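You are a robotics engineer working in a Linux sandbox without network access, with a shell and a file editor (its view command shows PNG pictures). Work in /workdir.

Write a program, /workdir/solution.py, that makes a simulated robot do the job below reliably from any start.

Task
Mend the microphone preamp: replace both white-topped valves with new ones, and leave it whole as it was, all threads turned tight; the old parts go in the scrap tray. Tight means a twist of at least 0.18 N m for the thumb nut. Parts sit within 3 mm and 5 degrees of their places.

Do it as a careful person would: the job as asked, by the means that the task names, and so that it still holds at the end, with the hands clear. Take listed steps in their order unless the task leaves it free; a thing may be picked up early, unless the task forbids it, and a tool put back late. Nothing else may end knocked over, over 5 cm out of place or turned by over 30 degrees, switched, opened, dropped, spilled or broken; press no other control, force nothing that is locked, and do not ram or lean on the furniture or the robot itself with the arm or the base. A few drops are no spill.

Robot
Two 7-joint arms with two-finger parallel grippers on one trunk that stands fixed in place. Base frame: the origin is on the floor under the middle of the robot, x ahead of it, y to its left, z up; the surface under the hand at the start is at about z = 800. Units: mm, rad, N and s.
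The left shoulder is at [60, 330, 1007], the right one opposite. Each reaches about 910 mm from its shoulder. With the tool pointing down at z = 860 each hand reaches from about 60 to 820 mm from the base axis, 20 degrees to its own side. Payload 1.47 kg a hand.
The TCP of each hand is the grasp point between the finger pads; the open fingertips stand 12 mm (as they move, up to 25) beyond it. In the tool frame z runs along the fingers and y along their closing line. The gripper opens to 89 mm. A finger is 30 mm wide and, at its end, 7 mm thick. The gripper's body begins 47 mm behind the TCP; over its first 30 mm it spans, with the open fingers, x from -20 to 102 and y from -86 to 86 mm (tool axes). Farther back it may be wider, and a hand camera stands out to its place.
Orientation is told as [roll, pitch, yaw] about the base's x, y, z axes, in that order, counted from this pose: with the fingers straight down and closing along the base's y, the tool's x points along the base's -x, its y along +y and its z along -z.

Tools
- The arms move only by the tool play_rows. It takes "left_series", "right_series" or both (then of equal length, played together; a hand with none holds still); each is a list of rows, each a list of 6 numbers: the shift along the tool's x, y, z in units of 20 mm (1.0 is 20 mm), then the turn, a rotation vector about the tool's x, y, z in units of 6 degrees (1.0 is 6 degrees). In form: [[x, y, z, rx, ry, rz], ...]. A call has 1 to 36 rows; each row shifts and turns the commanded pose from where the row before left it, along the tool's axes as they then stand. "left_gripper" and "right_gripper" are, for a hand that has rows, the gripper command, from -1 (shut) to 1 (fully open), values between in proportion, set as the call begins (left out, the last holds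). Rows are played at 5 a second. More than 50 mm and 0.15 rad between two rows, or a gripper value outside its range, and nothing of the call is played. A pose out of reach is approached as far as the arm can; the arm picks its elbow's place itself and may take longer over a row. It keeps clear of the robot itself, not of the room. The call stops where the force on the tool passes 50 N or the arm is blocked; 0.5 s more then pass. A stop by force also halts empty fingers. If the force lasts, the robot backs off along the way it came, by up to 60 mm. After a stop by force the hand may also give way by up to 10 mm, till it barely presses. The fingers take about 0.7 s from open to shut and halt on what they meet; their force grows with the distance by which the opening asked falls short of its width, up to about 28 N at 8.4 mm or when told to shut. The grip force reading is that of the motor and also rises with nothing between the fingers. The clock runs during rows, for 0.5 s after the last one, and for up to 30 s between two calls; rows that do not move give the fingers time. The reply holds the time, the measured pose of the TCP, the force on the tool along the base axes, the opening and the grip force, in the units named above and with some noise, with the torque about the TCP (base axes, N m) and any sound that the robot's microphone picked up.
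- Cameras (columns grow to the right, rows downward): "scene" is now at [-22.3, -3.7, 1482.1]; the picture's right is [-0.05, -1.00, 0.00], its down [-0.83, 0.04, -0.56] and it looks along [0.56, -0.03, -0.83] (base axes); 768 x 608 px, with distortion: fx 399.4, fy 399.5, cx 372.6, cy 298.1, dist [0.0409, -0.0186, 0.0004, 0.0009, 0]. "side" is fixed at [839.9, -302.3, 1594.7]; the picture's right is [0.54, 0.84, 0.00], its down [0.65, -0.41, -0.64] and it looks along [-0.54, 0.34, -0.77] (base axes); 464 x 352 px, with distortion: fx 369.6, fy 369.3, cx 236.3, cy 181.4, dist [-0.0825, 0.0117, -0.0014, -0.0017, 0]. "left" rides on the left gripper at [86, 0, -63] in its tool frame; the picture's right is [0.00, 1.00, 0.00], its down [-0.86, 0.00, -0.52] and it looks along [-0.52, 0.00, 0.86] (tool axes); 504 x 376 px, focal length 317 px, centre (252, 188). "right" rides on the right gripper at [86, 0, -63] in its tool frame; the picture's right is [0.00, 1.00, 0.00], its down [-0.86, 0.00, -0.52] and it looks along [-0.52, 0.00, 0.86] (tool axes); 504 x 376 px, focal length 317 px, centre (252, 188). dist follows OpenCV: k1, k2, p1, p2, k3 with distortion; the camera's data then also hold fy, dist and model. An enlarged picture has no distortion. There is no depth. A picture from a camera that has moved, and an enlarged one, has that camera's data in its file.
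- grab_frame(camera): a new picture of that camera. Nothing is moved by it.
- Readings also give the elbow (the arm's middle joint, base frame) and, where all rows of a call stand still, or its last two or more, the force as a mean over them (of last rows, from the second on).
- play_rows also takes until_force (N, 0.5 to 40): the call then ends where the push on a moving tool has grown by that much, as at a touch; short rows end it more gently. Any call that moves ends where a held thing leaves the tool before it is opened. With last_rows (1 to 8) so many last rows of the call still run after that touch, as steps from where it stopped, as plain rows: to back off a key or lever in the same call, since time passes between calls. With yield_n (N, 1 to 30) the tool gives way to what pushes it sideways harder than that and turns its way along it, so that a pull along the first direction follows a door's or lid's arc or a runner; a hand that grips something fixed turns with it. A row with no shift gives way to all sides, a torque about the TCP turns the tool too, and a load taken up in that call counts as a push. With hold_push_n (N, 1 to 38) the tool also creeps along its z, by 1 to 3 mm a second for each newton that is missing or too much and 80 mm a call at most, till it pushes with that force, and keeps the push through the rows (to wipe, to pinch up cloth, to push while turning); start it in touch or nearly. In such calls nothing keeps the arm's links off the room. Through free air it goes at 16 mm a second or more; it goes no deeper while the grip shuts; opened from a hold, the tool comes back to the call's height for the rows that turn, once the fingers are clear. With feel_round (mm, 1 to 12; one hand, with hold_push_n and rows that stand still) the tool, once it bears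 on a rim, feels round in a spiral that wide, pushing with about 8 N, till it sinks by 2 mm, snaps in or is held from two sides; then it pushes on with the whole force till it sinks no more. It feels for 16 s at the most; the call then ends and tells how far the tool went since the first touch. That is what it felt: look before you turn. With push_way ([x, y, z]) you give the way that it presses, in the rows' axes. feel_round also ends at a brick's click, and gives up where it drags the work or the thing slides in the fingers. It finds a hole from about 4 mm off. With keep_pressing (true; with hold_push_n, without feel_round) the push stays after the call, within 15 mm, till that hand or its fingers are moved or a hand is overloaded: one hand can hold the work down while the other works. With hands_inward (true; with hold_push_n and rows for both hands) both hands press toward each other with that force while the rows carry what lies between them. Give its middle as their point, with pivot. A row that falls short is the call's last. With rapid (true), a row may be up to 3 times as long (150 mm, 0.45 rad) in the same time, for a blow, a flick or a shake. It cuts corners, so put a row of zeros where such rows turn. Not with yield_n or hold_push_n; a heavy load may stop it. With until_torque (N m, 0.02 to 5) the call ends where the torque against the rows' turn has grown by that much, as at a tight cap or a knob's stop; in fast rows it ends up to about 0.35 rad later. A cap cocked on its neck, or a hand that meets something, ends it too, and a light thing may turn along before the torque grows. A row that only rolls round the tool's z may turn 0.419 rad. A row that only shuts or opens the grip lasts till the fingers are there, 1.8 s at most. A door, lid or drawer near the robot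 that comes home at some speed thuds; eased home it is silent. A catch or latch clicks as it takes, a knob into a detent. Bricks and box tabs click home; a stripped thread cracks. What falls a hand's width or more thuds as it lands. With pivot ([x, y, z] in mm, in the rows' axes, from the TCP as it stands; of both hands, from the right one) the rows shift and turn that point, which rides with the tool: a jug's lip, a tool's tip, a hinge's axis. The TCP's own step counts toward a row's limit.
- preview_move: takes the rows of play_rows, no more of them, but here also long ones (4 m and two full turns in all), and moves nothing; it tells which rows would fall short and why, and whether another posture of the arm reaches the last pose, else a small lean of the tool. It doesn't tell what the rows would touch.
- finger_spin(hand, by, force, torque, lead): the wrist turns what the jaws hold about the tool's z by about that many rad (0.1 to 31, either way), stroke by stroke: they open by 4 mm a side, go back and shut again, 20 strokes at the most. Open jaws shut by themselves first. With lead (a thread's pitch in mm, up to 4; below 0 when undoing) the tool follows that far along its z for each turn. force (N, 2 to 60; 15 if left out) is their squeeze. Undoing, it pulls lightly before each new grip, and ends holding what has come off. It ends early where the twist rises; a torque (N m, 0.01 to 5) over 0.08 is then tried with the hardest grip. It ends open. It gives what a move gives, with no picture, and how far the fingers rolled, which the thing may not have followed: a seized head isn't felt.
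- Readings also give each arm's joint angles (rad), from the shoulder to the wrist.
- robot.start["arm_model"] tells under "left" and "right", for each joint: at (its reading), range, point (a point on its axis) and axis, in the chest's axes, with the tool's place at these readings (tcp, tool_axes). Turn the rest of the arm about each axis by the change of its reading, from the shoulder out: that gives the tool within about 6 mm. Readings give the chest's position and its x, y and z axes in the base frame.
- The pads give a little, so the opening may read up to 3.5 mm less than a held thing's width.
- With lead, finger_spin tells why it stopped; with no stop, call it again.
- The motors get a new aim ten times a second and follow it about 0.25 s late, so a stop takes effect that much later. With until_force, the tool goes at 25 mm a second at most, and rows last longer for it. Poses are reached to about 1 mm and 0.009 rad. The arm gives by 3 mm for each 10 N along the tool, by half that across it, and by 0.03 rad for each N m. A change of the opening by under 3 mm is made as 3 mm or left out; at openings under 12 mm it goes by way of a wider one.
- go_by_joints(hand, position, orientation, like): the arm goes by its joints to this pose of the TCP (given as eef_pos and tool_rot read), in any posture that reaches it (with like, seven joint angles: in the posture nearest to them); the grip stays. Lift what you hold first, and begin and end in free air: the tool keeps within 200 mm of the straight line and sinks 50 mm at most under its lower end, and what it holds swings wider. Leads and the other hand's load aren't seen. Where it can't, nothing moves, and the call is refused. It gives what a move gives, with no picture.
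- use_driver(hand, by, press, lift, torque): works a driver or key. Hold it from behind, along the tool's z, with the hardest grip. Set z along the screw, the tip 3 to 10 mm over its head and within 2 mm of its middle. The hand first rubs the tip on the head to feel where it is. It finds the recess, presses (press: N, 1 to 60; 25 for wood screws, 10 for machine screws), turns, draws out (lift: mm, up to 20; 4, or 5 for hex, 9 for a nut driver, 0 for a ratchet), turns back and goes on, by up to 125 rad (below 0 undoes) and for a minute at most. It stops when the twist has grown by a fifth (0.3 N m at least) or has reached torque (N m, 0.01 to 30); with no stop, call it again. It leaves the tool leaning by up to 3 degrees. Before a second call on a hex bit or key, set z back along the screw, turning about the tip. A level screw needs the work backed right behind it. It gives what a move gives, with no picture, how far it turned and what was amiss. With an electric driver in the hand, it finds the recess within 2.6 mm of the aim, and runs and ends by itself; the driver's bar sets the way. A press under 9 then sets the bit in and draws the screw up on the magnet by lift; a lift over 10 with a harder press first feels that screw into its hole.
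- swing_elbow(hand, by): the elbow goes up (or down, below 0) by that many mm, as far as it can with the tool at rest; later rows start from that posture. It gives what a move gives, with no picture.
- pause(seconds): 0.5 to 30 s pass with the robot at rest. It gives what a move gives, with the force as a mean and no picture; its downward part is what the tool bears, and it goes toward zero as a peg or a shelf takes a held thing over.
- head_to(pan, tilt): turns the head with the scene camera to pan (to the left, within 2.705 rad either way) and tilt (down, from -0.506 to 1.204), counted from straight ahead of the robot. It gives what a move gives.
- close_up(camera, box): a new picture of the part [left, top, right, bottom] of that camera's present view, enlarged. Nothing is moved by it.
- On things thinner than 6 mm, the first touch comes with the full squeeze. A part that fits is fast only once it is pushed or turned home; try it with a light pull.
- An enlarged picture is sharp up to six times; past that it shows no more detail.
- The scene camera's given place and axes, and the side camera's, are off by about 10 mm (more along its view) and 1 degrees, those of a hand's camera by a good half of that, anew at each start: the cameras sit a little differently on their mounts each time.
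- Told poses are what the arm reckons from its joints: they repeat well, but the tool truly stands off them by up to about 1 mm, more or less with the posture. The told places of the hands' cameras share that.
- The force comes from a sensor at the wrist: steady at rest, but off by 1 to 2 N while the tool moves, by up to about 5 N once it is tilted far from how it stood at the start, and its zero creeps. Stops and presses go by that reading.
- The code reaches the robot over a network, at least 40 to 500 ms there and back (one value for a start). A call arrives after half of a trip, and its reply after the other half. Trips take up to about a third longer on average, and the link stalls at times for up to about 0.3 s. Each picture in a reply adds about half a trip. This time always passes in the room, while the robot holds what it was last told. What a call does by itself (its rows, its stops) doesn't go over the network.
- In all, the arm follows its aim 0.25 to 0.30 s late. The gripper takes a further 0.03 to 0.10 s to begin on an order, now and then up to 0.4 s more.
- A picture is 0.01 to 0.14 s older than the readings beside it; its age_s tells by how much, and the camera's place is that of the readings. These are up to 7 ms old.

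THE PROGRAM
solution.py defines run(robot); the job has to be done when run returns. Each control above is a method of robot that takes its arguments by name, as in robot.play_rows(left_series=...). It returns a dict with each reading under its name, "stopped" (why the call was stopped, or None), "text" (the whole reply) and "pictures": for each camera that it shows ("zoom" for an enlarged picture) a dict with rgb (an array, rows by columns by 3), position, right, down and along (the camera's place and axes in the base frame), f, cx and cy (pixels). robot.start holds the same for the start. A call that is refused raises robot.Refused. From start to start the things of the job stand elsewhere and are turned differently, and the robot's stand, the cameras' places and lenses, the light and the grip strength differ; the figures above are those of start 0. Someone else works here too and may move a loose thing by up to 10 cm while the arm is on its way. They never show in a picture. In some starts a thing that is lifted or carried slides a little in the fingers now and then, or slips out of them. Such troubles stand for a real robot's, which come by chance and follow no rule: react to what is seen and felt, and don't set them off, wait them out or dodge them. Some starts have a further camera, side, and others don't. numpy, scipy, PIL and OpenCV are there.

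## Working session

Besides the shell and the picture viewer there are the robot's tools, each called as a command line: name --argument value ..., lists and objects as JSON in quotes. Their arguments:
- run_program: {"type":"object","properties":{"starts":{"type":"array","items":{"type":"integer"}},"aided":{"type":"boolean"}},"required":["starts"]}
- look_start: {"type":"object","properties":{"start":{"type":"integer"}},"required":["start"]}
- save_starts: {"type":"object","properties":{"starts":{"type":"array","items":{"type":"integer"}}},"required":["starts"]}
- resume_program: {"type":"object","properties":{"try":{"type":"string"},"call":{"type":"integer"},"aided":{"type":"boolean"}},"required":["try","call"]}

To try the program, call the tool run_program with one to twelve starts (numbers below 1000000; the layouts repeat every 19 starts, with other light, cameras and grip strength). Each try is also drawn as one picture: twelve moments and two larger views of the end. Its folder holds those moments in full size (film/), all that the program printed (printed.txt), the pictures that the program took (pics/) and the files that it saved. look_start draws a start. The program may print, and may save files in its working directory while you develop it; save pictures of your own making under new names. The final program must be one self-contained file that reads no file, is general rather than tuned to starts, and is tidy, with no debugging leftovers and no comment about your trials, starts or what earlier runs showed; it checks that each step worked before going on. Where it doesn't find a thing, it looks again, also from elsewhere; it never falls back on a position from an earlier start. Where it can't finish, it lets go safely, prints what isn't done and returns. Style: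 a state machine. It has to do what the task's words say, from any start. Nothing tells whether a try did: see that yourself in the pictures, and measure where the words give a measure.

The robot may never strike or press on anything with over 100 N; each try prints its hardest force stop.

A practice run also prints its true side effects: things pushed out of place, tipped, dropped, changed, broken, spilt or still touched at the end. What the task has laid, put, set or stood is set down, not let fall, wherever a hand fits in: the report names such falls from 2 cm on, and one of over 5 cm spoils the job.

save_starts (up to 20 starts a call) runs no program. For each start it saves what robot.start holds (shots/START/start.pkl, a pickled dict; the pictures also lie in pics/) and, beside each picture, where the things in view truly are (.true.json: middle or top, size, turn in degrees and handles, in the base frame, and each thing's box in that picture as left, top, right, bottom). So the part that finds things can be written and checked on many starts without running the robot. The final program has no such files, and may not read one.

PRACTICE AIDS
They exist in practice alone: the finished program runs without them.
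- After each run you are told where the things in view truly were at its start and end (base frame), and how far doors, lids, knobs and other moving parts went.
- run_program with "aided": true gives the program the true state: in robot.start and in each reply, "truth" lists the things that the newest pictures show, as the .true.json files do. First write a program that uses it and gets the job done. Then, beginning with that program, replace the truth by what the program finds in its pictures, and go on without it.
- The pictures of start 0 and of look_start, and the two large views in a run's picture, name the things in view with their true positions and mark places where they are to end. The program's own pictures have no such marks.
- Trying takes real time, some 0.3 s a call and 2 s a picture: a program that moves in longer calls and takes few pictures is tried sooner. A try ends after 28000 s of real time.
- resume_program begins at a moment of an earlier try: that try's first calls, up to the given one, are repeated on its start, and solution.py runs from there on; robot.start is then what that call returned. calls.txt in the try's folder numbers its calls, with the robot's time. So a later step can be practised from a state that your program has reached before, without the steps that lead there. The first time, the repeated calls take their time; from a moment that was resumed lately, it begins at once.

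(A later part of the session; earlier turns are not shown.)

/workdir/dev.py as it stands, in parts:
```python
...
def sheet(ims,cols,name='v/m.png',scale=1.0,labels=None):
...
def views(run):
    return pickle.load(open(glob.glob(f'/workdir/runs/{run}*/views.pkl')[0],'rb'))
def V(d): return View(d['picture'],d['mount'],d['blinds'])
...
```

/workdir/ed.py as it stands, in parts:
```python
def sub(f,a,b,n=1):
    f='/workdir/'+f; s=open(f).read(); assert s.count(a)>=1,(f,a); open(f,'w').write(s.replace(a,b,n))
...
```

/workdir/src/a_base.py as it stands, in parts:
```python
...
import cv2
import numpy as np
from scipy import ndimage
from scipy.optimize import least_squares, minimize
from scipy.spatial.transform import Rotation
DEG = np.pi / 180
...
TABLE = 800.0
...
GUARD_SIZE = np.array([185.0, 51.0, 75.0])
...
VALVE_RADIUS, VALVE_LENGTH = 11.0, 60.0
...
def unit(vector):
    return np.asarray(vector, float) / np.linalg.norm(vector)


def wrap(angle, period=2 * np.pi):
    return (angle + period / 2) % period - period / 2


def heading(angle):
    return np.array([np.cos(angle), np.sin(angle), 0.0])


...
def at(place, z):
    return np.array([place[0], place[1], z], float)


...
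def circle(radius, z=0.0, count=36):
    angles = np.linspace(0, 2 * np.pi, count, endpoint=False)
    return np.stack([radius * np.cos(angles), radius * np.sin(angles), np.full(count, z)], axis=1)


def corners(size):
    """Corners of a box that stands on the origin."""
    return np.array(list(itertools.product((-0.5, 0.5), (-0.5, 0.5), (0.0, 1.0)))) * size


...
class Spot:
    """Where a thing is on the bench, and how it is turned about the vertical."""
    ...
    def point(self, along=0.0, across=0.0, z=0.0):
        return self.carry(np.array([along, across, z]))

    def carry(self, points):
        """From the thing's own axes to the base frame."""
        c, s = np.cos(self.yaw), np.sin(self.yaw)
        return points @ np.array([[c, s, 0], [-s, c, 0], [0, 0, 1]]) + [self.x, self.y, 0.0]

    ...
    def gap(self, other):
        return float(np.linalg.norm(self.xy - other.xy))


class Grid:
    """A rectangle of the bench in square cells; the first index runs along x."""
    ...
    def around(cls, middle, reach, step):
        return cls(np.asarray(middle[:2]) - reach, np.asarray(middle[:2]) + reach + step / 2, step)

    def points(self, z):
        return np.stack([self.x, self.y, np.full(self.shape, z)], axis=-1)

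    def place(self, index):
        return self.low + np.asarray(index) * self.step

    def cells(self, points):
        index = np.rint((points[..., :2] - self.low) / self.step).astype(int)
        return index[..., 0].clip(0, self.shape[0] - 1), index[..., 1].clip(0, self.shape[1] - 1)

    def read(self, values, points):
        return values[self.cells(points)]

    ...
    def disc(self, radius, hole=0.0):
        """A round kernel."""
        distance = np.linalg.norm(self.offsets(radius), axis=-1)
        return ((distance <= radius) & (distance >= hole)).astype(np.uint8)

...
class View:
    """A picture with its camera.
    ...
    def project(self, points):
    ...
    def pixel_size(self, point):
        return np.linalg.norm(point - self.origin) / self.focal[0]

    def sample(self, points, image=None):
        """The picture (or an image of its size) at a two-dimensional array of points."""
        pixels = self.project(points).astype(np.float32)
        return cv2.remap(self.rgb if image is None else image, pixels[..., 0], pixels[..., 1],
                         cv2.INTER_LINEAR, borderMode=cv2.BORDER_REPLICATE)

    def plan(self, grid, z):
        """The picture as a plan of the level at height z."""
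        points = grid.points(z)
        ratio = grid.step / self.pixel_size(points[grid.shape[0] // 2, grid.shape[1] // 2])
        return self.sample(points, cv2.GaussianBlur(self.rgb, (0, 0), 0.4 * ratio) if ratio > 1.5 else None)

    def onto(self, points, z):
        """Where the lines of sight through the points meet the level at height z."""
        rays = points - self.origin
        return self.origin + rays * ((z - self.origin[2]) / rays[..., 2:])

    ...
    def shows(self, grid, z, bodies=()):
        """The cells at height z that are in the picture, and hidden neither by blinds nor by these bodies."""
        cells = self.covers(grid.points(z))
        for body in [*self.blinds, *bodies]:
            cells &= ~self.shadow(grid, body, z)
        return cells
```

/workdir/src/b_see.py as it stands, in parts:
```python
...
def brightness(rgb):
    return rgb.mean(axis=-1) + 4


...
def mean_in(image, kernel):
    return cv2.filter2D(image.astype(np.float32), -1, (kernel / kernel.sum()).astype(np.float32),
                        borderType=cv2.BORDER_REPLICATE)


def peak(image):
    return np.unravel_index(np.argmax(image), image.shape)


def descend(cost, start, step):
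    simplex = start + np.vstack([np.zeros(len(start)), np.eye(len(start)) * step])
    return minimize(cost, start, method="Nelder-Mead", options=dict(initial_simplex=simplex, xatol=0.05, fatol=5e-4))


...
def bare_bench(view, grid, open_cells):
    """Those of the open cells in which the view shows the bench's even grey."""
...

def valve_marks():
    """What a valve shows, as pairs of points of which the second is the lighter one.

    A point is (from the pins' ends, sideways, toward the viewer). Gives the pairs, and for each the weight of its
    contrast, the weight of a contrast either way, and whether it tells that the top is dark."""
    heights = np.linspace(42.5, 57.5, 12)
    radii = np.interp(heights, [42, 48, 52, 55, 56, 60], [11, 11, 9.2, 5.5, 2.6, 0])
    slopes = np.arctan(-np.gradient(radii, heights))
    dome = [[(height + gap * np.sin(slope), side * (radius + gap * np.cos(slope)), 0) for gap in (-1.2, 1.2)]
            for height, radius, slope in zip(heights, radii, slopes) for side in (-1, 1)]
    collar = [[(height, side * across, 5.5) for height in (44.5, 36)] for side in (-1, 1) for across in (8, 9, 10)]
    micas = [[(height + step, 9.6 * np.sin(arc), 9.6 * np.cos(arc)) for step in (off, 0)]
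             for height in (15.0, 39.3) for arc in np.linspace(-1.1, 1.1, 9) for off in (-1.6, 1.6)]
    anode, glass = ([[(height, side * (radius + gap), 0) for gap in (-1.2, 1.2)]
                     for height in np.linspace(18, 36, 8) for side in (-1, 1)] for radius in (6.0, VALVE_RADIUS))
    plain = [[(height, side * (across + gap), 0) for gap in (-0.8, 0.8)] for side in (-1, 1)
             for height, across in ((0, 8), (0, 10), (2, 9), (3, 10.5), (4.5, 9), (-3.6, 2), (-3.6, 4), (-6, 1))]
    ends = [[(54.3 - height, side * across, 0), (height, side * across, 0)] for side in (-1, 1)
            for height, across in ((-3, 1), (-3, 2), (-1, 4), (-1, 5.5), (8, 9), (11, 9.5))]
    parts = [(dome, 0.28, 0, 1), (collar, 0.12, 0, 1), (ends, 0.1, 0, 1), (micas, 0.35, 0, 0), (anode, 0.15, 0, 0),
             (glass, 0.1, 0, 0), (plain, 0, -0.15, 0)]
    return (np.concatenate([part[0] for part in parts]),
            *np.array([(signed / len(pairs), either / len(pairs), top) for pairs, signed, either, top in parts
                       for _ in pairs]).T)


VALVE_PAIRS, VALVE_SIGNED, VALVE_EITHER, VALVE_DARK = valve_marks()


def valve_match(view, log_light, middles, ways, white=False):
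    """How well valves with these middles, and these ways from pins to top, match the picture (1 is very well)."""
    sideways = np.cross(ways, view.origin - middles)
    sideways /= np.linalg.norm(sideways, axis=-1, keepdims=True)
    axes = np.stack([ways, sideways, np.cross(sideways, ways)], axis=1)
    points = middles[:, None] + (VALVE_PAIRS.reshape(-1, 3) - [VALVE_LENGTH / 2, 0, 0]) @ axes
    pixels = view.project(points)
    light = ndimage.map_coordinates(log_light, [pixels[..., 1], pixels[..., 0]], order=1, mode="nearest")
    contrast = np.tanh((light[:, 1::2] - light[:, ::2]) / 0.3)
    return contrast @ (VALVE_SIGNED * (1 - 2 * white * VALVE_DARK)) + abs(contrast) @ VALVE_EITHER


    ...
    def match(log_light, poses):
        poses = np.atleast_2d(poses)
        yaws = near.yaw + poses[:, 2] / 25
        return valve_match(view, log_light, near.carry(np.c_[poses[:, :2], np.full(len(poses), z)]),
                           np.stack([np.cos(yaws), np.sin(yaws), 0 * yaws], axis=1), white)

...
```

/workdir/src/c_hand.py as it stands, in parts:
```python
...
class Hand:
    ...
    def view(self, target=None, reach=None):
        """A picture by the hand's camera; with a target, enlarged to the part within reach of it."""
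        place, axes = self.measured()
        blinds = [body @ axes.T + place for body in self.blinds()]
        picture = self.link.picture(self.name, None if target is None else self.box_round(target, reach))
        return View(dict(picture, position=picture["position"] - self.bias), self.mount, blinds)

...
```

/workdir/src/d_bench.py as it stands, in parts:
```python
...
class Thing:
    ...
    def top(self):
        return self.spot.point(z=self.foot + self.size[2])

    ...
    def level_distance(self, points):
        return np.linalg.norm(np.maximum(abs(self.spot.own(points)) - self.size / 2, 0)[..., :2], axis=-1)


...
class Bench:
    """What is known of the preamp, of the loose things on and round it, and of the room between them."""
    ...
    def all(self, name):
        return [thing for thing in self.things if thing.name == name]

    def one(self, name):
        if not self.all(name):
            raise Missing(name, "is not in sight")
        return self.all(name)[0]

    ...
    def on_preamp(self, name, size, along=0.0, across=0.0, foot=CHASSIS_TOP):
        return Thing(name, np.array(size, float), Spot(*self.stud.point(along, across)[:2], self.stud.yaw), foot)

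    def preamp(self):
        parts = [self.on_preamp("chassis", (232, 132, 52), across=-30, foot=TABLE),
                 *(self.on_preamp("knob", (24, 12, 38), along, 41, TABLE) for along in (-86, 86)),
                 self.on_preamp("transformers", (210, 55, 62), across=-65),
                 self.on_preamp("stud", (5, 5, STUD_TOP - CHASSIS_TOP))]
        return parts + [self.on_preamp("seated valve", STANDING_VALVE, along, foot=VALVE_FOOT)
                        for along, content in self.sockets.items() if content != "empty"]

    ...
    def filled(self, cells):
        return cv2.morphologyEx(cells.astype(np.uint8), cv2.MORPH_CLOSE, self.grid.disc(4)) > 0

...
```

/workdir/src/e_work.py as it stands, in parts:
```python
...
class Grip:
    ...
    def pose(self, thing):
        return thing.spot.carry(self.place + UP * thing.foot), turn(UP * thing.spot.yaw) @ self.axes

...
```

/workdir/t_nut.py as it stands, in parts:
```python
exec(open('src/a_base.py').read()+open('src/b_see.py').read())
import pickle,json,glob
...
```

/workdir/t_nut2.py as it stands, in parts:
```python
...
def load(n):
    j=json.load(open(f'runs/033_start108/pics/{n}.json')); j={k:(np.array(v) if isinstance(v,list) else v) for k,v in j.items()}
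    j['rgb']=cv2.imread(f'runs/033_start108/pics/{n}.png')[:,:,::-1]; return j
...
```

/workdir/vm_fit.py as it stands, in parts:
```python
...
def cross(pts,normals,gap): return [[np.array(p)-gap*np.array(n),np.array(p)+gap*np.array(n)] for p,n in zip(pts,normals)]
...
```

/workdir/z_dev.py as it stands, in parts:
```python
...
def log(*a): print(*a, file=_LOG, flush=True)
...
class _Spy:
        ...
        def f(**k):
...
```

```bash
cd /workdir; cat vm_data.py vm_fit.py vm_fit3.py; cat dev.py rest.py plan.py ex_inject.py ed.py
```

```text
from rest import *
M=pickle.load(open('matches.pkl','rb')); D=[]; last=None
for f,k,true,q,x,y,yaw,white in M:
    if f!=last: vs=pickle.load(open(f,'rb')); last=f
    d=vs[k]
    if true and any(e['true'] and e['run']==f and Spot(x,y).gap(e['spot'])<3 for e in D): continue
    D.append(dict(run=f,k=k,picture=d['picture'],mount=d['mount'],true=true,white=white,spot=Spot(x,y,yaw),q=q))
for f in sorted(glob.glob('runs/04[46]_*/views.pkl')):
    for k,d in enumerate(pickle.load(open(f,'rb'))):
        if d['target'] is None or d['state'] not in ('survey','fetch_valve'): continue
        T=[t for t in d['truth'] if 'topped' in t['name'] and np.linalg.norm(np.array(t['centre'])-d['target'])<15]
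        s,q=max((find_valve(V(d),Spot(*d['target'][:2],y),5.0,20*DEG) for y in np.arange(0,180,45)*DEG),key=lambda p:p[1])
        if T and any(e['true'] and e['run']==f and s.gap(e['spot'])<3 for e in D): continue
        D.append(dict(run=f,k=k,picture=d['picture'],mount=d['mount'],true=bool(T),white=False,spot=s,q=q))
for run,g in (('045_start132',(525,-102)),('045_start134',(515,-94)),('045_start133',(387,-44))):
    c=calib(run,g); Z=[n for n,k in names(run) if k=='zoom'][15:]; seen=[]
    for n in Z:
        p=pic(run,n); v=View(p,c['left'])
        if abs(v.axes[2,2])<0.98 or not 250<v.origin[2]-811<330 or p['f']<700: continue
        a=aim(v,811)
        if any(np.linalg.norm(a-b)<2 for b in seen): continue
        seen.append(a)
        D.append(dict(run=run,k=n,picture=p,mount=c['left'],true=None,white=False,spot=Spot(*a[:2]),q=0))
for e in D: e['spot']=(e['spot'].x,e['spot'].y,e['spot'].yaw)
pickle.dump(D,open('vm.pkl','wb')); print(len(D),sum(e['true']==True for e in D),sum(e['white'] for e in D))
U=[(i,e) for i,e in enumerate(D) if e['true'] is None]
sheet([View(e['picture'],e['mount']).plan(Grid.around(e['spot'][:2],50,0.7),811)[::-1,::-1]*1.3 for i,e in U],11,labels=[f"{i} {e['run'][-1]}:{e['k']}" for i,e in U])
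from dev import *
from numpy.lib.stride_tricks import sliding_window_view
D=pickle.load(open('vm.pkl','rb'))
for e in D: e['spot']=Spot(*e['spot'])
HARD={168:2,169:70,170:2,171:70,172:82,173:82,174:101,233:-12,234:-92,241:-18,245:60,249:-8,250:14,251:14}
SKIP={7,187,194,203,212,232,188}
def cross(pts,normals,gap): return [[np.array(p)-gap*np.array(n),np.array(p)+gap*np.array(n)] for p,n in zip(pts,normals)]
def parts():
    P={}
    h=np.linspace(43.5,57.5,10); r=np.interp(h,[42,48,52,55,56,60],[11,11,9.2,5.5,2.6,0]); s=np.arctan(-np.gradient(r,h))
    pts=[(a,k*b,0) for a,b in zip(h,r) for k in(-1,1)]
    P['dome']=cross(pts,[(np.sin(t),k*np.cos(t),0) for t in s for k in(-1,1)],1.2)
    P['domeA']=cross([(a+1.2*np.sin(t),k*(b+1.2*np.cos(t)),0) for a,b,t in zip(h,r,s) for k in(-1,1)],[(np.cos(t),-k*np.sin(t),0) for t in s for k in(-1,1)],1.2)
    arcs=np.linspace(-1.1,1.1,7); U=(1,0,0); Vv=(0,1,0)
    ring=lambda u,r:[(u,r*np.sin(a),r*np.cos(a)) for a in arcs]
    P['collar']=cross(ring(42.6,11),[U]*7,1.0)
    P['mica']=[[np.add(p,(off,0,0)),p] for u in(15,39.3) for p in ring(u,9.6) for off in(-1.6,1.6)]
    P['micaA']=cross(ring(15,9.6)+ring(39.3,9.6),[Vv]*14,1.0)
    us=np.linspace(19,35,5)
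    for n,rr in(('anode',6),('glass',11)):
        P[n]=cross([(u,k*rr,0) for u in us for k in(-1,1)],[(0,k,0) for u in us for k in(-1,1)],1.2)
    P['bodyA']=cross([(u,v,6) for u in us for v in(-9,-3,3,9)],[U]*20,1.6)
    P['pins']=cross([(u,v,0) for u in(1.5,3.5) for v in np.linspace(-6,6,9)],[Vv]*18,0.7)
    P['pinsA']=cross([(2.7,v,0) for v in np.linspace(-5,5,9)],[U]*9,1.0)
    P['pinend']=cross([(0,v,0) for v in np.linspace(-5,5,7)],[U]*7,1.5)
    P['base']=cross([(6.3,k*v,0) for v in(6.5,7.5,8.5) for k in(-1,1)],[U]*6,1.2)
    P['plain']=cross([(u,k*v,0) for k in(-1,1) for u,v in((0,8),(0,10),(2,9),(3,10.5),(4.5,9),(-3.6,2),(-3.6,4),(-6,1))],[Vv]*16,0.8)
    P['plainT']=cross([(u,k*v,0) for k in(-1,1) for u,v in((55,10.5),(57,8),(57,11),(59,5),(59,8),(62,2),(62,5))],[Vv]*14,0.8)
    P['beside']=cross([(u,k*14,0) for k in(-1,1) for u in(13.8,16.2,38,40.5,27)],[U]*10,1.2)
    P['lowglass']=cross([(u,k*rr,0) for k in(-1,1) for u in(8.5,11.5) for rr in (6,)],[(0,k,0) for k in(-1,1) for u in range(2)],1.2)
    P['shine']=cross([(u,v,8) for u in(45,48,51) for v in(-6,-2,2,6)],[Vv]*12,1.2)
    P['tip']=cross([(57.5,k*1.6,0) for k in(-1,1)]+[(56.5,k*2.3,0) for k in(-1,1)],[(0,k,0) for k in(-1,1)]*2,1.4)
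    return P
P=parts(); NAMES=list(P); PAIRS=np.concatenate([np.array(P[n],float) for n in NAMES])
MEAN=np.array([[ (m==n)/len(P[n]) for n in NAMES] for m in NAMES for _ in P[m]])
def pts_of(v,mid,ways,pairs=PAIRS):
    side=np.cross(ways,v.origin-mid); side/=np.linalg.norm(side,axis=-1,keepdims=True)
    return mid[:,None]+(pairs.reshape(-1,3)-[30,0,0])@np.stack([ways,side,np.cross(side,ways)],1)
def feats(v,L,poses):
    poses=np.atleast_2d(poses); y=poses[:,2]
    px=v.project(pts_of(v,np.c_[poses[:,:2],np.full(len(y),811)],np.stack([np.cos(y),np.sin(y),0*y],1)))
    l=ndimage.map_coordinates(L,[px[...,1],px[...,0]],order=1,mode='nearest'); C=np.tanh((l[:,1::2]-l[:,::2])/0.3)
    return np.hstack([C@MEAN,abs(C)@MEAN])
def dense(v,near,W,reach=28,step=0.7):
    ws,wa=np.float32(MEAN@W[:len(NAMES)]),np.float32(MEAN@W[len(NAMES):]); use=(ws!=0)|(wa!=0)
    g=Grid.around(near.xy,reach+52,step); plan=v.sample(g.points(811),valve_light(v,near.point(z=811),0.55))
    n=2*int(reach/step); win=sliding_window_view(plan,(n,n))[:,:,::2,::2]; out=[]
    yaws=np.arange(0,360,4)*DEG
    allp=v.onto(pts_of(v,near.point(z=811)[None],np.stack([np.cos(yaws),np.sin(yaws),0*yaws],1),PAIRS[use]),811)
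    for y,p in zip(yaws,allp):
        l=win[g.cells(p-n/2*step)]; C=np.tanh((l[1::2]-l[::2])/0.3)
        S=np.tensordot(ws[use],C,1)+np.tensordot(wa[use],abs(C),1); i=peak(S)
        out.append((S[i],*(near.xy+(2*np.array(i)-n/2)*step),y))
    return np.array(sorted(out,reverse=True))
def refine(v,L,W,pose):
    r=descend(lambda d:-feats(v,L,pose+d*[1,1,1/25])[0]@W,np.zeros(3),0.7); return pose+r.x*[1,1,1/25],-r.fun
def wv(**k):
    W=np.zeros(2*len(NAMES))
    for a,b in k.items(): W[NAMES.index(a[2:])+len(NAMES)*(a[0]=='a')]=b
    return W
LAB=['s_'+n for n in NAMES]+['a_'+n for n in NAMES]
def same(p,q): return np.linalg.norm(p[:2]-q[:2])<3 and abs(wrap(p[2]-q[2]))<10*DEG
def round_(W,tag=''):
    X=[];Y=[];R=[]
    for i,e in enumerate(D):
        if i in SKIP: continue
        v=View(e['picture'],e['mount']); L=valve_light(v,e['spot'].point(z=811),0.4); c=dense(v,e['spot'],W); t=None
        if e['true']: t=np.array([*e['spot'].xy,e['spot'].yaw])
        elif i in HARD: t=next(r[1:] for r in c if abs(wrap(r[3]-HARD[i]*DEG))<14*DEG)
        tq=np.nan
        if t is not None:
            t,tq=refine(v,L,W,t); X.append(feats(v,L,t)[0]); Y.append(1+4*(i in(174,245)))
        neg=[]
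        for r in c:
            if (t is None or abs(wrap(r[3]-t[2]))>25*DEG) and all(abs(wrap(r[3]-q[0][2]))>25*DEG for q in neg):
                neg.append(refine(v,L,W,r[1:]))
                if len(neg)==2: break
        for q,s in neg: X.append(feats(v,L,q)[0]); Y.append(-1)
        R.append((i,tq,max(s for q,s in neg),t is not None and any(same(refine(v,L,W,r[1:])[0],t) for r in c[:1])))
    R=np.array(R); p=R[~np.isnan(R[:,1])]; n=R[np.isnan(R[:,1])]
    o=p[np.argsort(p[:,1])][:7]; print(tag,'low true',[(int(a),round(b,2),round(c,2)) for a,b,c,d in o.tolist()],'median',np.median(p[:,1]).round(2))
    print(' margins',np.sort(p[:,1]-p[:,2])[:7],'wrong pose max',np.sort(p[:,2])[::-1][:4],'false',np.sort(n[:,2])[::-1][:5],'dense missed',p[p[:,3]==0,0])
    return np.array(X),np.array(Y)
if __name__=='__main__':
    W=wv(a_dome=.3,a_domeA=-.15,a_collar=.1,s_mica=.45,s_anode=.12,a_bodyA=-.15,a_pins=.15,a_pinsA=-.1,a_plain=-.15,a_plainT=-.1)
    X,Y=round_(W); pickle.dump((X,Y),open('vm_xy0.pkl','wb'))
    for k,l in enumerate(LAB): print(l,X[Y>0,k].mean().round(2),X[Y>0,k].std().round(2),'|',X[Y<0,k].mean().round(2),X[Y<0,k].std().round(2),'| hard',X[Y>1,k])
from vm_fit import *
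W=wv(s_dome=.14,s_mica=.3,s_anode=.08,s_lowglass=.12,a_dome=.14,a_collar=.2,a_glass=.05,a_bodyA=-.1,a_pins=.09,a_pinsA=-.09,a_base=.06,a_plain=-.15,a_beside=-.07,s_tip=.03,a_tip=.03)
R=[]
for i,e in enumerate(D):
    if i in SKIP or (e['true'] and i not in (54,69,94,118,159,93,66)): continue
    v=View(e['picture'],e['mount']); L=valve_light(v,e['spot'].point(z=811),0.4); c=dense(v,e['spot'],W)
    r=[refine(v,L,W,x[1:]) for x in c[:6]]; k=int(np.argmax([x[1] for x in r])); p,q=r[k]
    R.append((i,bool(e['true']) or i in HARD,q,p,k,v))
show=[r for r in R if D[r[0]]['true']]+[r for r in R if r[0] in (174,245)]+sorted([r for r in R if not r[1]],key=lambda r:-r[2])[:7]
ims=[]
for i,t,q,p,k,v in show:
    s=Spot(*p); ims.append(v.sample(s.carry(Grid((-45,-25),(45,25),0.3).points(811)))*1.3)
sheet(ims,8,labels=[f"{r[0]} {int(r[1])} {r[2]:.2f} k{r[4]}" for r in show])
import pickle,glob,os
for f in sorted(glob.glob("/workdir/src/[a-g]_*.py")): exec(compile(open(f).read(),f,"exec"))
np.set_printoptions(precision=2,suppress=True,linewidth=170)
def sheet(ims,cols,name='v/m.png',scale=1.0,labels=None):
    out=[]
    for k,i in enumerate(ims):
        i=np.asarray(i)
        if i.ndim==2: i=np.dstack([i*255.0]*3)
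        i=np.clip(i,0,255).astype(np.uint8)
        if scale!=1: i=cv2.resize(i,None,fx=scale,fy=scale,interpolation=cv2.INTER_AREA)
        i=np.ascontiguousarray(i)
        if labels: cv2.putText(i,str(labels[k]),(3,14),0,0.45,(255,255,0),1)
        out.append(i)
    H=max(i.shape[0] for i in out);W=max(i.shape[1] for i in out)
    rows=-(-len(out)//cols); S=np.zeros((rows*H,cols*W,3),np.uint8)
    for k,i in enumerate(out): S[k//cols*H:k//cols*H+i.shape[0],k%cols*W:k%cols*W+i.shape[1]]=i
    cv2.imwrite('/workdir/'+name,S[:,:,::-1])
def surveys():
    for f in sorted(glob.glob('/workdir/runs/*/survey.pkl')):
        if '/010_' in f: continue
        yield f.split('/')[-2],pickle.load(open(f,'rb'))
def views(run):
    return pickle.load(open(glob.glob(f'/workdir/runs/{run}*/views.pkl')[0],'rb'))
def V(d): return View(d['picture'],d['mount'],d['blinds'])
def show(items,cols=4,scale=0.6):
    ims=[];lab=[]
    for run,ks in items:
        vs=views(run)
        for k in ks:
            ims.append(cv2.resize(vs[k]['picture']['rgb'],(504,376))); lab.append(f"{run[-7:]} #{k} {vs[k]['state']}")
    sheet(ims,cols,labels=lab,scale=scale)
def rebuild(run):
    vs=views(run); S=[d for d in vs if d['state']=='survey']
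    class R: start=pickle.load(open('/workdir/shots/19/start.pkl','rb'))
    j=Job(R()); b=j.bench; b.stud=Spot(*S[0]['stud']); c=b.read([V(d) for d in S if d['target'] is None][:5])
    for d in S:
        if d['target'] is not None:
            sp=min(c,key=lambda s:np.linalg.norm(s.xy-d['target'][:2])); sp,q=find_valve(V(d),sp,8,20*DEG)
            if q>0.45 and len(b.all('valve'))<2: b.things.append(Thing('valve',LYING_VALVE,sp))
    b.sort_out_clutter(); return j
def job_at(run,call):
    import zlib,io
    class R:
        start=pickle.load(open('/workdir/shots/19/start.pkl','rb')); Refused=RuntimeError
    class U(pickle.Unpickler):
        def persistent_load(self,i): return R if i=='robot' else globals()[i]
        def find_class(self,m,n): return globals()[n] if n in globals() and m not in('numpy','collections') and not m.startswith('numpy') else super().find_class(m,n)
    name,data=pickle.load(open(glob.glob(f'/workdir/runs/{run}*/states.pkl')[0],'rb'))[call]
    j=U(io.BytesIO(zlib.decompress(data))).load()
    if not hasattr(j.bench,'guard_fell'): j.bench.guard_fell=j.guard_rolled=False
    return j
from dev import *
import json
def pic(run,n):
    f=glob.glob(f'/workdir/runs/{run}/pics/{n:03d}_*.png')[0]
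    d={k:(np.array(v) if isinstance(v,list) else v) for k,v in json.load(open(f[:-4]+'.json')).items()}
    d['rgb']=cv2.imread(f)[:,:,::-1].copy(); return d
def names(run):
    return sorted((int(os.path.basename(f).split('_')[0]),os.path.basename(f)[:-4].split('_')[1]) for f in glob.glob(f'/workdir/runs/{run}/pics/*.png'))
def calib(run,guess):
    Z=[n for n,k in names(run) if k=='zoom'][:15]; out=[]
    for ns,level in ((Z[:7],0),(Z[7:14],1)):
        stud,mount,S=Spot(*guess),np.zeros(6),[]
        for n,e in zip(ns,(0.6 if level else .15,.4,.15,.15,.15,.4,0.6 if level else .15)):
            v=View(pic(run,n),mount); nut=find_nut(v,stud.xy,35,GUARD_TOP)
            if nut is not None:
                S.append((v.picture,v.axes.T@unit(nut.point(z=NUT_TOP)-v.origin),e)); mount,stud,_=fit_mount(S,nut)
        out.append((mount,stud))
    stud,_=find_guard_turn(View(pic(run,Z[14]),out[1][0]),out[1][1].turned_to(0))
    return dict(right=out[0][0],left=out[1][0],bias=at(out[0][1].xy-out[1][1].xy,0),stud=stud)
def aim(v,z): return v.onto(v.origin+v.axes@np.r_[(np.array(v.rgb.shape[1::-1])/2-v.centre)/v.focal,1],z)
if __name__=='__main__':
    c=calib('045_start132',(525,-102)); print(c)
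    ims=[];lab=[]
    for n,k in names('045_start132'):
        if k=='zoom' and (n in(88,91,95,220,325,349,351,386,425,468,513,553)):
            v=View(pic('045_start132',n),c['left']); p=aim(v,811)
            r=max((find_valve(v,Spot(*p[:2],y*DEG),8.0,20*DEG) for y in (0,40,80,120,160)),key=lambda r:r[1])
            print(n,p,r[0].xy,round(r[0].yaw/DEG),round(r[1],2)); ims.append(v.rgb); lab.append(f'{n} {r[1]:.2f}')
    sheet(ims,4,labels=lab,scale=0.6)
from dev import *
import time,sys,copy
class R: start=pickle.load(open('/workdir/shots/19/start.pkl','rb'))
def job_for(b):
    j=Job(R()); j.room_made=False; j.bench=b; b.guard_fell=False
    for h in j.hands: h.bench=b
    return j
def describe(g): return f"{g.hand.name[0]}{[k for k,x in enumerate(SIDE_GRIPS+TIGHT_GRIPS) if x.place is g.place][0]}{'F' if g.frees_top else ''}o{g.opening}"
HOOK=None
def dry(b,out):
    b.sort_out_clutter(); j=job_for(b); P=lambda t:f"({t.spot.x:.0f},{t.spot.y:.0f},{t.spot.yaw/DEG:.0f})"
    out.append(f"stud({b.stud.x:.0f},{b.stud.y:.0f})")
    nut=b.one('nut'); guard=b.one('guard'); g=choose_nut_grip(j.hands,nut); b.things.remove(nut)
    keep=np.vstack([j.workroom(),j.plan_guard_stand(guard,j.home_grips())[1].points()])
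    nut.spot=nut.spot.turned_to(bearing(g.pose(nut)[1][:,0])); g,nut=plan_stand(b,nut,[nut_grip(g.hand,0,l) for l in NUT_LEANS[:2]],keep); out.append('L'*int(g.axes[2,2]>-.99)); b.things.append(nut); out.append('nut'+g.hand.name[0]+P(nut))
    g=j.choose_guard_grip(guard); b.things.remove(guard); guard=j.plan_guard_stand(guard,[g])[1]; b.things.append(guard); out.append('guard'+g.hand.name[0]+P(guard))
    b.sockets=dict(zip(SOCKETS,('sound','old','sound','old')))
    for along in (-27,69):
        h=next(h for h in j.hands_at(along) if plan_lay_down(h) is not None); p,a=plan_lay_down(h); b.sockets[along]='empty'
        c=p+a[:,2]*54-heading(bearing(a[:,2]))*26; b.scrap=np.vstack([b.scrap,Thing('v',LYING_VALVE,Spot(*c[:2],bearing(a[:,2])),TRAY_FLOOR).points()])
        out.append(f"pull{h.name[0]}{np.arccos(-a[2,2])/DEG:.0f}")
    HOOK and HOOK()
    for along in (-27,69):
        for _ in range(3):
            if j.plan_pick(b.all('valve'),j.hands,j.room_made) is None:
                j.room_made=True; sl=plan_slide(b,j.hands,lambda: any(lying_grip(j.hands,v,SIDE_GRIPS[:200]) for v in b.all('valve')))
                out.append(f'SLIDE{sl and (sl[0].hand.name,sl[0].place[0],np.rint(sl[1]))}')
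                if sl: b.one('holder').spot=b.one('holder').shifted(sl[1]).spot
            v,g=j.plan_pick(b.all('valve'),j.hands,j.room_made); b.things.remove(v); out.append('pick'+P(v)+describe(g)); g.hand.grip=g
            if g.frees_top and g.hand in j.givers(): break
            giv=j.givers()
            try: v=plan_stand(b,v,[g],j.workroom(),lambda placed: lying_grip(giv,placed,HANDING_GRIPS[:60]))[1]
            except Trouble: out.append('WIDE'); v=plan_stand(b,v,[g],j.workroom(),lambda placed: lying_grip(giv,placed,HANDING_GRIPS))[1]
            b.things.append(v)
        g.hand.load=v; gp,tp=plan_meeting(g.hand,*valve_offer(g.hand,j.other(g.hand))); g.hand.load=None; out.append(f"ho{np.rint(gp[0]).astype(int).tolist()}".replace(' ','')); b.sockets[along]='sound'
    g=j.choose_guard_grip(guard); out.append('back'+g.hand.name[0]+str(j.takes_home(g))[0]); b.things.remove(guard); b.things.append(j.guard_at_home())
    out.append('nut'+choose_nut_grip(j.hands,nut).hand.name[0])
if __name__=='__main__':
    B=pickle.load(open('benches.pkl','rb'))
    for k in sorted(B):
        if len(sys.argv)>1 and str(k) not in sys.argv[1:]: continue
        t=time.time(); out=[]
        try: dry(B[k],out)
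        except (Trouble,StopIteration,TypeError) as e: out.append('!!! '+repr(e))
        print(k,' '.join(out),f'{time.time()-t:.0f}s',flush=True)

_play = Worker.play
_INJ = dict(rng=None, count=0)
def _inject(self, rows, opening=None, **options):
    if _INJ['rng'] is None:
        _INJ['rng'] = np.random.default_rng(int(abs(self.link.robot.start['left_eef_pos'][0] * 1000)))
        _INJ['phase'] = 'stow_nut' if _INJ['rng'].random() < 0.35 else 'screw_on'
        _INJ['at'] = _INJ['rng'].integers(1, 3)
    if self.load is not None and self.load.name == 'nut' and _NOW['state'] == _INJ['phase'] and not options:
        _INJ['count'] += 1
        if _INJ['count'] == _INJ['at']:
            k = int(_INJ['rng'].integers(1, max(2, len(rows) - 1)))
            Hand.play(self, rows[:k]); print('INJECT', _INJ['phase'], self.read('eef_pos')); log('INJECT')
            Hand.play(self, (rows[k:k + 1] or [STILL]) + [STILL] * 3, 33.0)
            return _play(self, [STILL] * 4, 0.0)
    return _play(self, rows, opening, **options)
Worker.play = _inject
def sub(f,a,b,n=1):
    f='/workdir/'+f; s=open(f).read(); assert s.count(a)>=1,(f,a); open(f,'w').write(s.replace(a,b,n))
def between(f,a,b,new):
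    f='/workdir/'+f; s=open(f).read(); i=s.index(a); j=s.index(b,i); open(f,'w').write(s[:i]+new+s[j:])
```

```bash
cd /workdir; cat > /tmp/e1.py <<'EOF'
from ed import *
s=open('/workdir/src/b_see.py').read()
s=s[:s.index('def valve_marks():')]+'''def valve_marks():
    """What a valve shows, as pairs of points of which the second is the lighter one.

    A point is (from the pins' ends, sideways, toward the viewer). Gives the pairs, and for each the weight of its
    contrast, the weight of a contrast either way, and whether it tells that the top is dark."""
    def astride(points, gaps):
        pairs = np.stack([np.subtract(points, gaps), np.add(points, gaps)], axis=1)
        return np.vstack([pairs, pairs * [1, -1, 1]])

    def flat(heights, sideways):
        return np.stack(np.broadcast_arrays(heights, sideways, 0.0), axis=1)

    def rings(radius, *heights):
        return np.array([(height, radius * np.sin(arc), radius * np.cos(arc))
                         for height in heights for arc in np.linspace(0.15, 1.1, 4)])

    along, across, _ = np.eye(3)
    heights, waist = np.linspace(43.5, 57.5, 10), np.linspace(19, 35, 5)
    radii = np.interp(heights, [42, 48, 52, 55, 56, 60], [11, 11, 9.2, 5.5, 2.6, 0])
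    slopes = np.arctan(-np.gradient(radii, heights))
    dome = astride(flat(heights, radii), 1.2 * flat(np.sin(slopes), np.cos(slopes)))
    tip = astride(flat([57.5, 56.5], [1.6, 2.3]), 1.4 * across)
    collar = astride(rings(11, 42.6), along)
    micas = np.vstack([astride(rings(9.6, 15.0, 39.3) - gap, gap) for gap in (-0.8 * along, 0.8 * along)])
    anode, stem, glass = (astride(flat(*line), 1.2 * across) for line in ((waist, 6), ([8.5, 11.5], 6), (waist, 11)))
    base = astride(flat(6.3, [6.5, 7.5, 8.5]), 1.2 * along)
    pins = astride(np.vstack([flat(height, np.linspace(0.7, 6, 5)) for height in (1.5, 3.5)]), 0.7 * across)
    along_pins = astride(flat(2.7, np.linspace(0.6, 5, 5)), along)
    along_body = astride([(height, sideways, 6) for height in waist for sideways in (3, 9)], 1.6 * along)
    beside_pins = astride(flat([0, 0, 2, 3, 4.5, -3.6, -3.6, -6], [8, 10, 9, 10.5, 9, 2, 4, 1]), 0.8 * across)
    beside_body = astride(flat([13.8, 16.2, 27, 38, 40.5], 14), 1.2 * along)
    parts = [(dome, 0.14, 0.14, 1), (tip, 0.03, 0.03, 1), (collar, 0, 0.2, 0), (micas, 0.3, 0, 0), (anode, 0.08, 0, 0),
             (stem, 0.12, 0, 0), (glass, 0, 0.05, 0), (base, 0, 0.06, 0), (pins, 0, 0.09, 0), (along_pins, 0, -0.09, 0),
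             (along_body, 0, -0.1, 0), (beside_pins, 0, -0.15, 0), (beside_body, 0, -0.07, 0)]
    return (np.concatenate([part[0] for part in parts]),
            *np.float32([(signed / len(pairs), either / len(pairs), top) for pairs, signed, either, top in parts
                         for _ in pairs]).T)


VALVE_PAIRS, VALVE_SIGNED, VALVE_EITHER, VALVE_DARK = valve_marks()


def valve_points(view, middle, yaw):
    """The points of the marks, for a valve that lies with its middle there and its top toward the yaw."""
    sideways = unit(np.cross(heading(yaw), view.origin - middle))
    axes = np.array([heading(yaw), sideways, np.cross(sideways, heading(yaw))])
    return middle + (VALVE_PAIRS.reshape(-1, 3) - [VALVE_LENGTH / 2, 0, 0]) @ axes


def valve_match(light, white):
    """How well the light at these points, along the first index, matches a valve (1 is very well)."""
    contrast = np.tanh((light[1::2] - light[::2]) / 0.3).T
    return (contrast @ (VALVE_SIGNED * (1 - 2 * white * VALVE_DARK)) + abs(contrast) @ VALVE_EITHER).T


def find_valve(view, grid, allowed, white):
    """The lying valve with its middle on an allowed cell: its spot (yaw: from pins to top) and its match."""
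    z = TABLE + VALVE_RADIUS
    middle = at(grid.place(np.array(grid.shape) / 2), z)
    rough, sharp = (cv2.GaussianBlur(np.log(brightness(view.rgb) + 6), (0, 0), max(0.5, blur / view.pixel_size(middle)))
                    for blur in (0.55, 0.4))
    fine = Grid(grid.low - VALVE_LENGTH, grid.place(grid.shape) + VALVE_LENGTH, grid.step / 2)
    windows = sliding_window_view(view.sample(fine.points(z), rough), 2 * np.array(grid.shape))[:, :, ::2, ::2]
    starts = []
    for yaw in np.arange(0, 2 * np.pi, 4 * DEG):
        offsets = np.clip(view.onto(valve_points(view, middle, yaw), z) - middle, 2 - VALVE_LENGTH, VALVE_LENGTH - 2)
        score = valve_match(windows[fine.cells(offsets[:, :2] + grid.low)], white) - 2 * ~allowed
        starts.append((-score.max(), [*grid.place(peak(score)), 25 * yaw]))

    def mismatch(pose):
        pixels = view.project(valve_points(view, at(pose, z), pose[2] / 25))
        return -valve_match(ndimage.map_coordinates(sharp, pixels.T[::-1], order=1, mode="nearest"), white)

    best = min((descend(mismatch, np.array(start), 0.7) for _, start in sorted(starts)[:6]), key=lambda fit: fit.fun)
    return Spot(*best.x[:2], wrap(best.x[2] / 25)), float(-best.fun * allowed.any())
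'''
open('/workdir/src/b_see.py','w').write(s)
sub('src/a_base.py','import numpy as np\n','import numpy as np\nfrom numpy.lib.stride_tricks import sliding_window_view\n')
EOF
python /tmp/e1.py 2>&1 || (cp /tmp/e1.py e1.py; python e1.py; rm e1.py)
cat > vm_chk.py <<'EOF'
from dev import *
import time
D=pickle.load(open('vm.pkl','rb'))
HARD={168:2,169:70,170:2,171:70,172:82,173:82,174:101,233:-12,234:-92,241:-18,245:60,249:-8,250:14,251:14}
SKIP={7,187,194,203,212,232,188}
R=[];t0=time.time()
for i,e in enumerate(D):
    if i in SKIP: continue
    v=View(e['picture'],e['mount']); s0=Spot(*e['spot']); g=Grid.around(s0.xy,28,1.4); al=np.ones(g.shape,bool)
    s,q=find_valve(v,g,al,bool(e['white'])); s2,q2=find_valve(v,g,al,not e['white']) if (i in HARD or e['white'] or i%8==0) else (s,np.nan)
    true=bool(e['true']) or i in HARD
    R.append((i,true,e['white'],q,q2,s.gap(s0),wrap(s.yaw-(s0.yaw if e['true'] else HARD.get(i,0)*DEG))/DEG))
print((time.time()-t0)/len(R))
R=np.array(R,float); T=R[R[:,1]==1]; F=R[R[:,1]==0]
print('low true\n',T[np.argsort(T[:,3])][:8]); print('gap\n',T[np.argsort(-T[:,5])][:6]); print('yaw\n',T[np.argsort(-abs(T[:,6]))][:6]); print('false\n',F[np.argsort(-F[:,3])][:6])
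print('white\n',R[R[:,2]==1]); print('margin other colour',np.sort((T[:,3]-T[:,4])[~np.isnan(T[:,4])])[:12]); print(R[np.isin(R[:,0],list(HARD))])
EOF
python vm_chk.py
```

```text
0.15650660845698142
low true
 [[ 26.     1.     0.     0.43    nan   4.85 -13.59]
 [  6.     1.     0.     0.59    nan   3.71 -11.96]
 [ 18.     1.     0.     0.64    nan   0.19   1.17]
 [ 11.     1.     0.     0.66    nan   0.23   0.22]
 [  2.     1.     0.     0.67    nan   0.08  -0.13]
 [ 93.     1.     0.     0.67    nan   5.51   0.39]
 [ 66.     1.     0.     0.67    nan   1.36  -0.4 ]
 [  8.     1.     0.     0.67   0.39   0.76   2.08]]
gap
 [[241.     1.     0.     0.78   0.58  28.81  -0.54]
 [245.     1.     0.     0.82   0.66  23.65   8.68]
 [172.     1.     0.     0.77   0.55  14.74  -1.03]
 [ 93.     1.     0.     0.67    nan   5.51   0.39]
 [171.     1.     0.     0.76   0.55   4.85  -5.08]
 [ 26.     1.     0.     0.43    nan   4.85 -13.59]]
yaw
 [[ 26.     1.     0.     0.43    nan   4.85 -13.59]
 [  6.     1.     0.     0.59    nan   3.71 -11.96]
 [245.     1.     0.     0.82   0.66  23.65   8.68]
 [ 88.     1.     0.     0.84   0.56   3.02   6.73]
 [ 54.     1.     0.     0.94    nan   3.23   6.46]
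 [233.     1.     0.     0.8    0.59   1.25  -6.04]]
false
 [[141.     0.     0.     0.66    nan  37.4   65.7 ]
 [248.     0.     0.     0.53   0.45  11.93  18.83]
 [242.     0.     0.     0.51    nan  30.23 171.25]
 [247.     0.     0.     0.47    nan  36.65   3.59]
 [129.     0.     0.     0.46    nan   8.44 155.62]
 [198.     0.     0.     0.46    nan  21.94 163.03]]
white
 []
margin other colour [0.09 0.12 0.13 0.16 0.17 0.18 0.19 0.2  0.2  0.2  0.21 0.21]
[[168.     1.     0.     0.87   0.65   3.16   0.84]
 [169.     1.     0.     0.77   0.56   2.51  -5.08]
 [170.     1.     0.     0.89   0.68   1.82   0.24]
 [171.     1.     0.     0.76   0.55   4.85  -5.08]
 [172.     1.     0.     0.77   0.55  14.74  -1.03]
 [173.     1.     0.     0.75   0.59   3.59  -0.79]
 [174.     1.     0.     0.76   0.58   2.49  -2.  ]
 [233.     1.     0.     0.8    0.59   1.25  -6.04]
 [234.     1.     0.     0.76   0.57   1.93  -0.69]
 [241.     1.     0.     0.78   0.58  28.81  -0.54]
 [245.     1.     0.     0.82   0.66  23.65   8.68]
 [249.     1.     0.     0.85   0.66   0.88  -6.03]
 [250.     1.     0.     0.9    0.63   1.87   4.81]
 [251.     1.     0.     0.87   0.61   3.68   4.49]]
```

```bash
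cd /workdir; cat > t.py <<'EOF'
from dev import *
D=pickle.load(open('vm.pkl','rb')); ims=[];lab=[]
for i in (26,6,18,11,2,93,8,141,7,187,194,203):
    e=D[i]; v=View(e['picture'],e['mount']); s0=Spot(*e['spot']); g=Grid.around(s0.xy,28,1.4); s,q=find_valve(v,g,np.ones(g.shape,bool),False)
    im=v.sample(s.carry(Grid((-50,-35),(50,35),0.35).points(811)))*1.3; ims.append(im); lab.append(f"{i} {q:.2f} old {e['q']:.2f}"); print(i,e['run'],e['k'],e['true'],e['picture']['f'],v.origin, v.axes[2,2].round(2))
sheet(ims,6,labels=lab)
EOF
python t.py
```

```text
26 runs/022_start60/views.pkl 31 True 591.7 [348.86  -5.03 928.88] -0.75
6 runs/022_start53/views.pkl 28 True 611.3 [661.38 -11.22 935.51] -0.75
18 runs/022_start57/views.pkl 32 True 605.1 [591.43  45.75 949.89] -0.86
11 runs/022_start54/views.pkl 32 True 608.1 [758.41  64.13 949.52] -0.85
2 runs/021_start52/views.pkl 38 True 578.6 [604.89 136.48 944.39] -0.85
93 runs/031_start88/views.pkl 6 True 1135.2 [ 602.74   26.18 1113.46] -1.0
8 runs/022_start53/views.pkl 58 True 587.2 [549.44   4.36 944.84] -0.85
141 runs/039_start120/views.pkl 59 False 1109.5 [ 422.94  -55.41 1106.08] -1.0
7 runs/022_start53/views.pkl 49 True 662.2 [564.17 -88.14 873.12] -0.31
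187 045_start132 486 None 1103.7 [ 478.87   42.68 1106.16] -1.0
194 045_start132 605 None 1103.7 [ 478.56   17.   1104.66] -1.0
203 045_start132 774 None 1101.9 [ 302.72  -17.69 1104.65] -1.0
```

View /workdir/v/m.png

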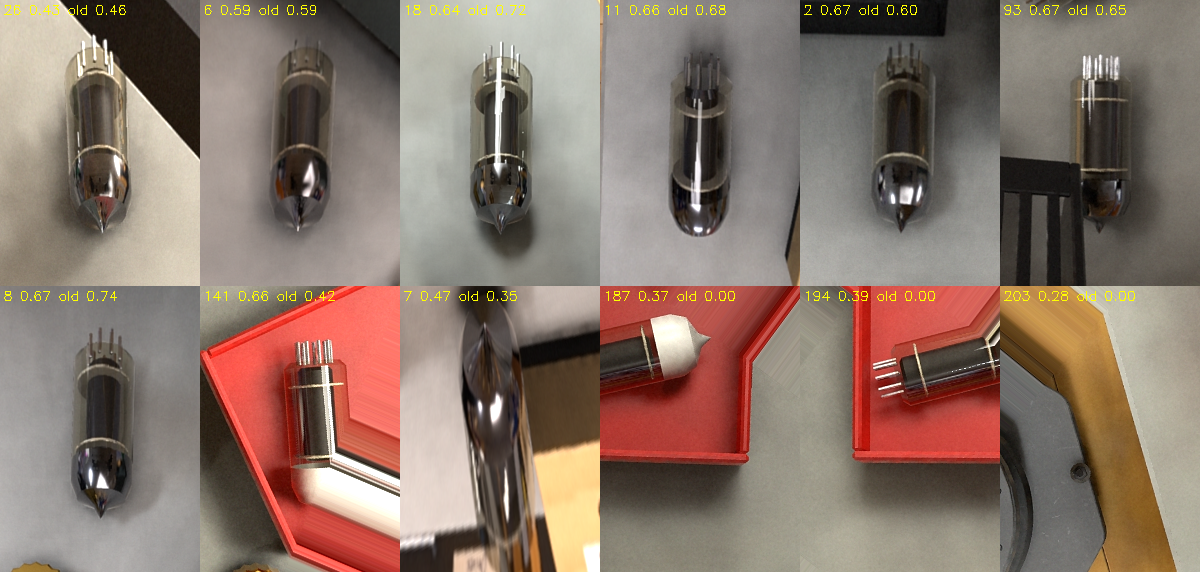

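```bash
cd /workdir; ls runs | sed 's/_start.*//' | uniq -c | tail -22 | tr '\n' ' '; nproc; cat > t_tiles.py <<'EOF'
from rest import *
import time,sys
def apart(b,grid,margin=6):
    return np.all([t.level_distance(grid.points(TABLE))>margin for t in b.preamp()[:1]+b.things],axis=0)
def tiles(b,views):
    g=b.grid; solids=[t.corners(1) for t in b.preamp()+b.all('guard')]
    shown=[v.shows(g,TABLE,solids) for v in views]; bares=[bare_bench(v,g,c) for v,c in zip(views,shown)]
    solids+=[t.corners(1) for t in b.things]
    seen=[v.shows(g,811,solids) for v in views]
    near_top=cv2.dilate(b.top.astype(np.uint8),g.disc(6))>0
    covered=near_top&~b.filled(np.any(bares,axis=0))&apart(b,g,3)
    cand=(mean_in(covered,g.disc(6))>0.7)&np.any(seen,axis=0)
    out=[]; left=cand.copy(); n=0
    while left.any():
        p=g.place(peak(mean_in(left,np.ones((21,21)))*left)); left&=abs(g.points(0)[...,:2]-p).max(-1)>21
        t=Grid.around(p,22,1.4); al=g.read(cand,t.points(0)); n+=1
        vs=sorted(zip(views,seen),key=lambda vs:np.linalg.norm(vs[0].origin[:2]-p)+500*(1-g.read(vs[1],t.points(0))[al].mean()))[:1]
        out+=[find_valve(v,t,al,False) for v,_ in vs]
    spots=[]
    for s,q in sorted(out,key=lambda r:-r[1]):
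        if all(s.gap(o)>20 for o,_ in spots): spots.append((s,q))
    return spots,n,cand
class R: start=pickle.load(open('/workdir/shots/19/start.pkl','rb'))
Bench.likely_valves=lambda *a:[]
def one(f):
    vs=pickle.load(open(f,'rb')); S=[d for d in vs if d['state']=='survey']
    if len(S)<5: return ''
    b=Bench(); b.stud=Spot(*S[0]['stud']); b.things=[b.on_preamp('guard',GUARD_SIZE)]; W=[V(d) for d in S if d['target'] is None][:5]
    b.read(W,['holder','tray'],False); t0=time.time(); sp,n,_=tiles(b,W)
    T={tuple(np.rint(t['centre'][:2])) for d in S[:5] for t in d['truth'] or [] if 'topped' in t['name'] and 'centre' in t and t['centre'][2]<830}
    return f"{f[5:19]} n{n} {time.time()-t0:.0f}s T{len(T)} "+' '.join(f"{q:.2f}{'*'*any(np.linalg.norm(s.xy-t)<12 for t in T)}" for s,q in sp[:7])
if __name__=='__main__':
    from multiprocessing import Pool
    F=[f for f in sorted(glob.glob('runs/0[34]*/views.pkl')) if f[5:8] in('031','032','039','040','044','046')]
    for r in Pool(4).imap(one,F): r and print(r,flush=True)
EOF
OMP_NUM_THREADS=1 timeout 550 python t_tiles.py
```

```text
      1 025       1 026       1 027      12 028       1 029       1 030       1 031       1 032      12 033       1 034       1 035       1 036       1 037       1 038      10 039       1 040       1 041       1 042       1 043       6 044      10 045       3 046 2
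031_start88/vi n129 52s T2 0.60* 0.58* 0.55 0.53 0.51 0.48 0.47
032_start88/vi n138 54s T2 0.73* 0.65* 0.54 0.53 0.50 0.49 0.49
039_start112/v n91 36s T2 0.69* 0.68* 0.51 0.51 0.49 0.48 0.42
039_start113/v n125 47s T2 0.83* 0.78* 0.58 0.54 0.53 0.50 0.47
039_start114/v n105 38s T2 0.77* 0.70* 0.53 0.51 0.49 0.48 0.46
039_start115/v n114 42s T2 0.75* 0.57* 0.54 0.53 0.48 0.44 0.44
039_start116/v n112 42s T2 0.85* 0.77* 0.51 0.50 0.50 0.50 0.48
039_start117/v n115 42s T2 0.74* 0.63* 0.51 0.51 0.48 0.47 0.44
039_start118/v n95 33s T2 0.70* 0.65* 0.53 0.50 0.48 0.47 0.47
039_start119/v n98 35s T2 0.69* 0.64* 0.54 0.50 0.50 0.49 0.48
039_start120/v n104 39s T2 0.71* 0.68* 0.57 0.54 0.53 0.52 0.52
039_start121/v n120 46s T2 0.77* 0.72* 0.56 0.54 0.52 0.48 0.47
044_start122/v n86 33s T2 0.62* 0.62* 0.49 0.48 0.48 0.47 0.46
044_start123/v n127 46s T2 0.90* 0.85* 0.55 0.54 0.53 0.52 0.48
044_start124/v n93 34s T2 0.90* 0.86* 0.54 0.53 0.53 0.52 0.52
044_start125/v n88 32s T2 0.85* 0.78* 0.56 0.55 0.54 0.48 0.47
044_start126/v n122 47s T2 0.78* 0.73* 0.53 0.53 0.52 0.48 0.44
044_start127/v n98 35s T2 0.76* 0.53* 0.52 0.52 0.52 0.50 0.49
046_start132/v n102 35s T2 0.81* 0.78* 0.56 0.54 0.52 0.51 0.48
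046_start133/v n95 34s T2 0.84* 0.75* 0.55 0.52 0.51 0.49 0.45
046_start134/v n127 28s T2 0.71* 0.54* 0.53 0.52 0.50 0.49 0.43
```

```bash
cd /workdir; cat > t.py <<'EOF'
from t_tiles import *
ims=[]
for f in ('039_start115','044_start127','046_start134','031_start88'):
    vs=views(f); S=[d for d in vs if d['state']=='survey']
    b=Bench(); b.stud=Spot(*S[0]['stud']); b.things=[b.on_preamp('guard',GUARD_SIZE)]; W=[V(d) for d in S if d['target'] is None][:5]
    b.read(W,['holder','tray'],False); t0=time.time(); sp,n,cand=tiles(b,W); print(time.time()-t0)
    g=b.grid; k=np.argmin([np.linalg.norm(g.points(0)[...,:2]-v.origin[:2],axis=-1)+1000*~v.shows(g,811) for v in W],0)
    im=np.take_along_axis(np.array([v.plan(g,811) for v in W]),k[None,...,None],0)[0]*1.2
    im[cand]=im[cand]*0.7+[0,0,80]; im=np.ascontiguousarray(np.clip(im,0,255).astype(np.uint8))
    for j,(s,q) in enumerate(sp[:7]):
        c=g.cells(s.point()); cv2.circle(im,(int(c[1]),int(c[0])),8,(255,0,0) if j>1 else (0,255,0),1)
    ims.append(im[::-1,::-1])
sheet(ims,4,scale=1.3)
EOF
python t.py
```

```text
20.067490100860596
16.660460472106934
21.39102530479431
21.798712491989136
```

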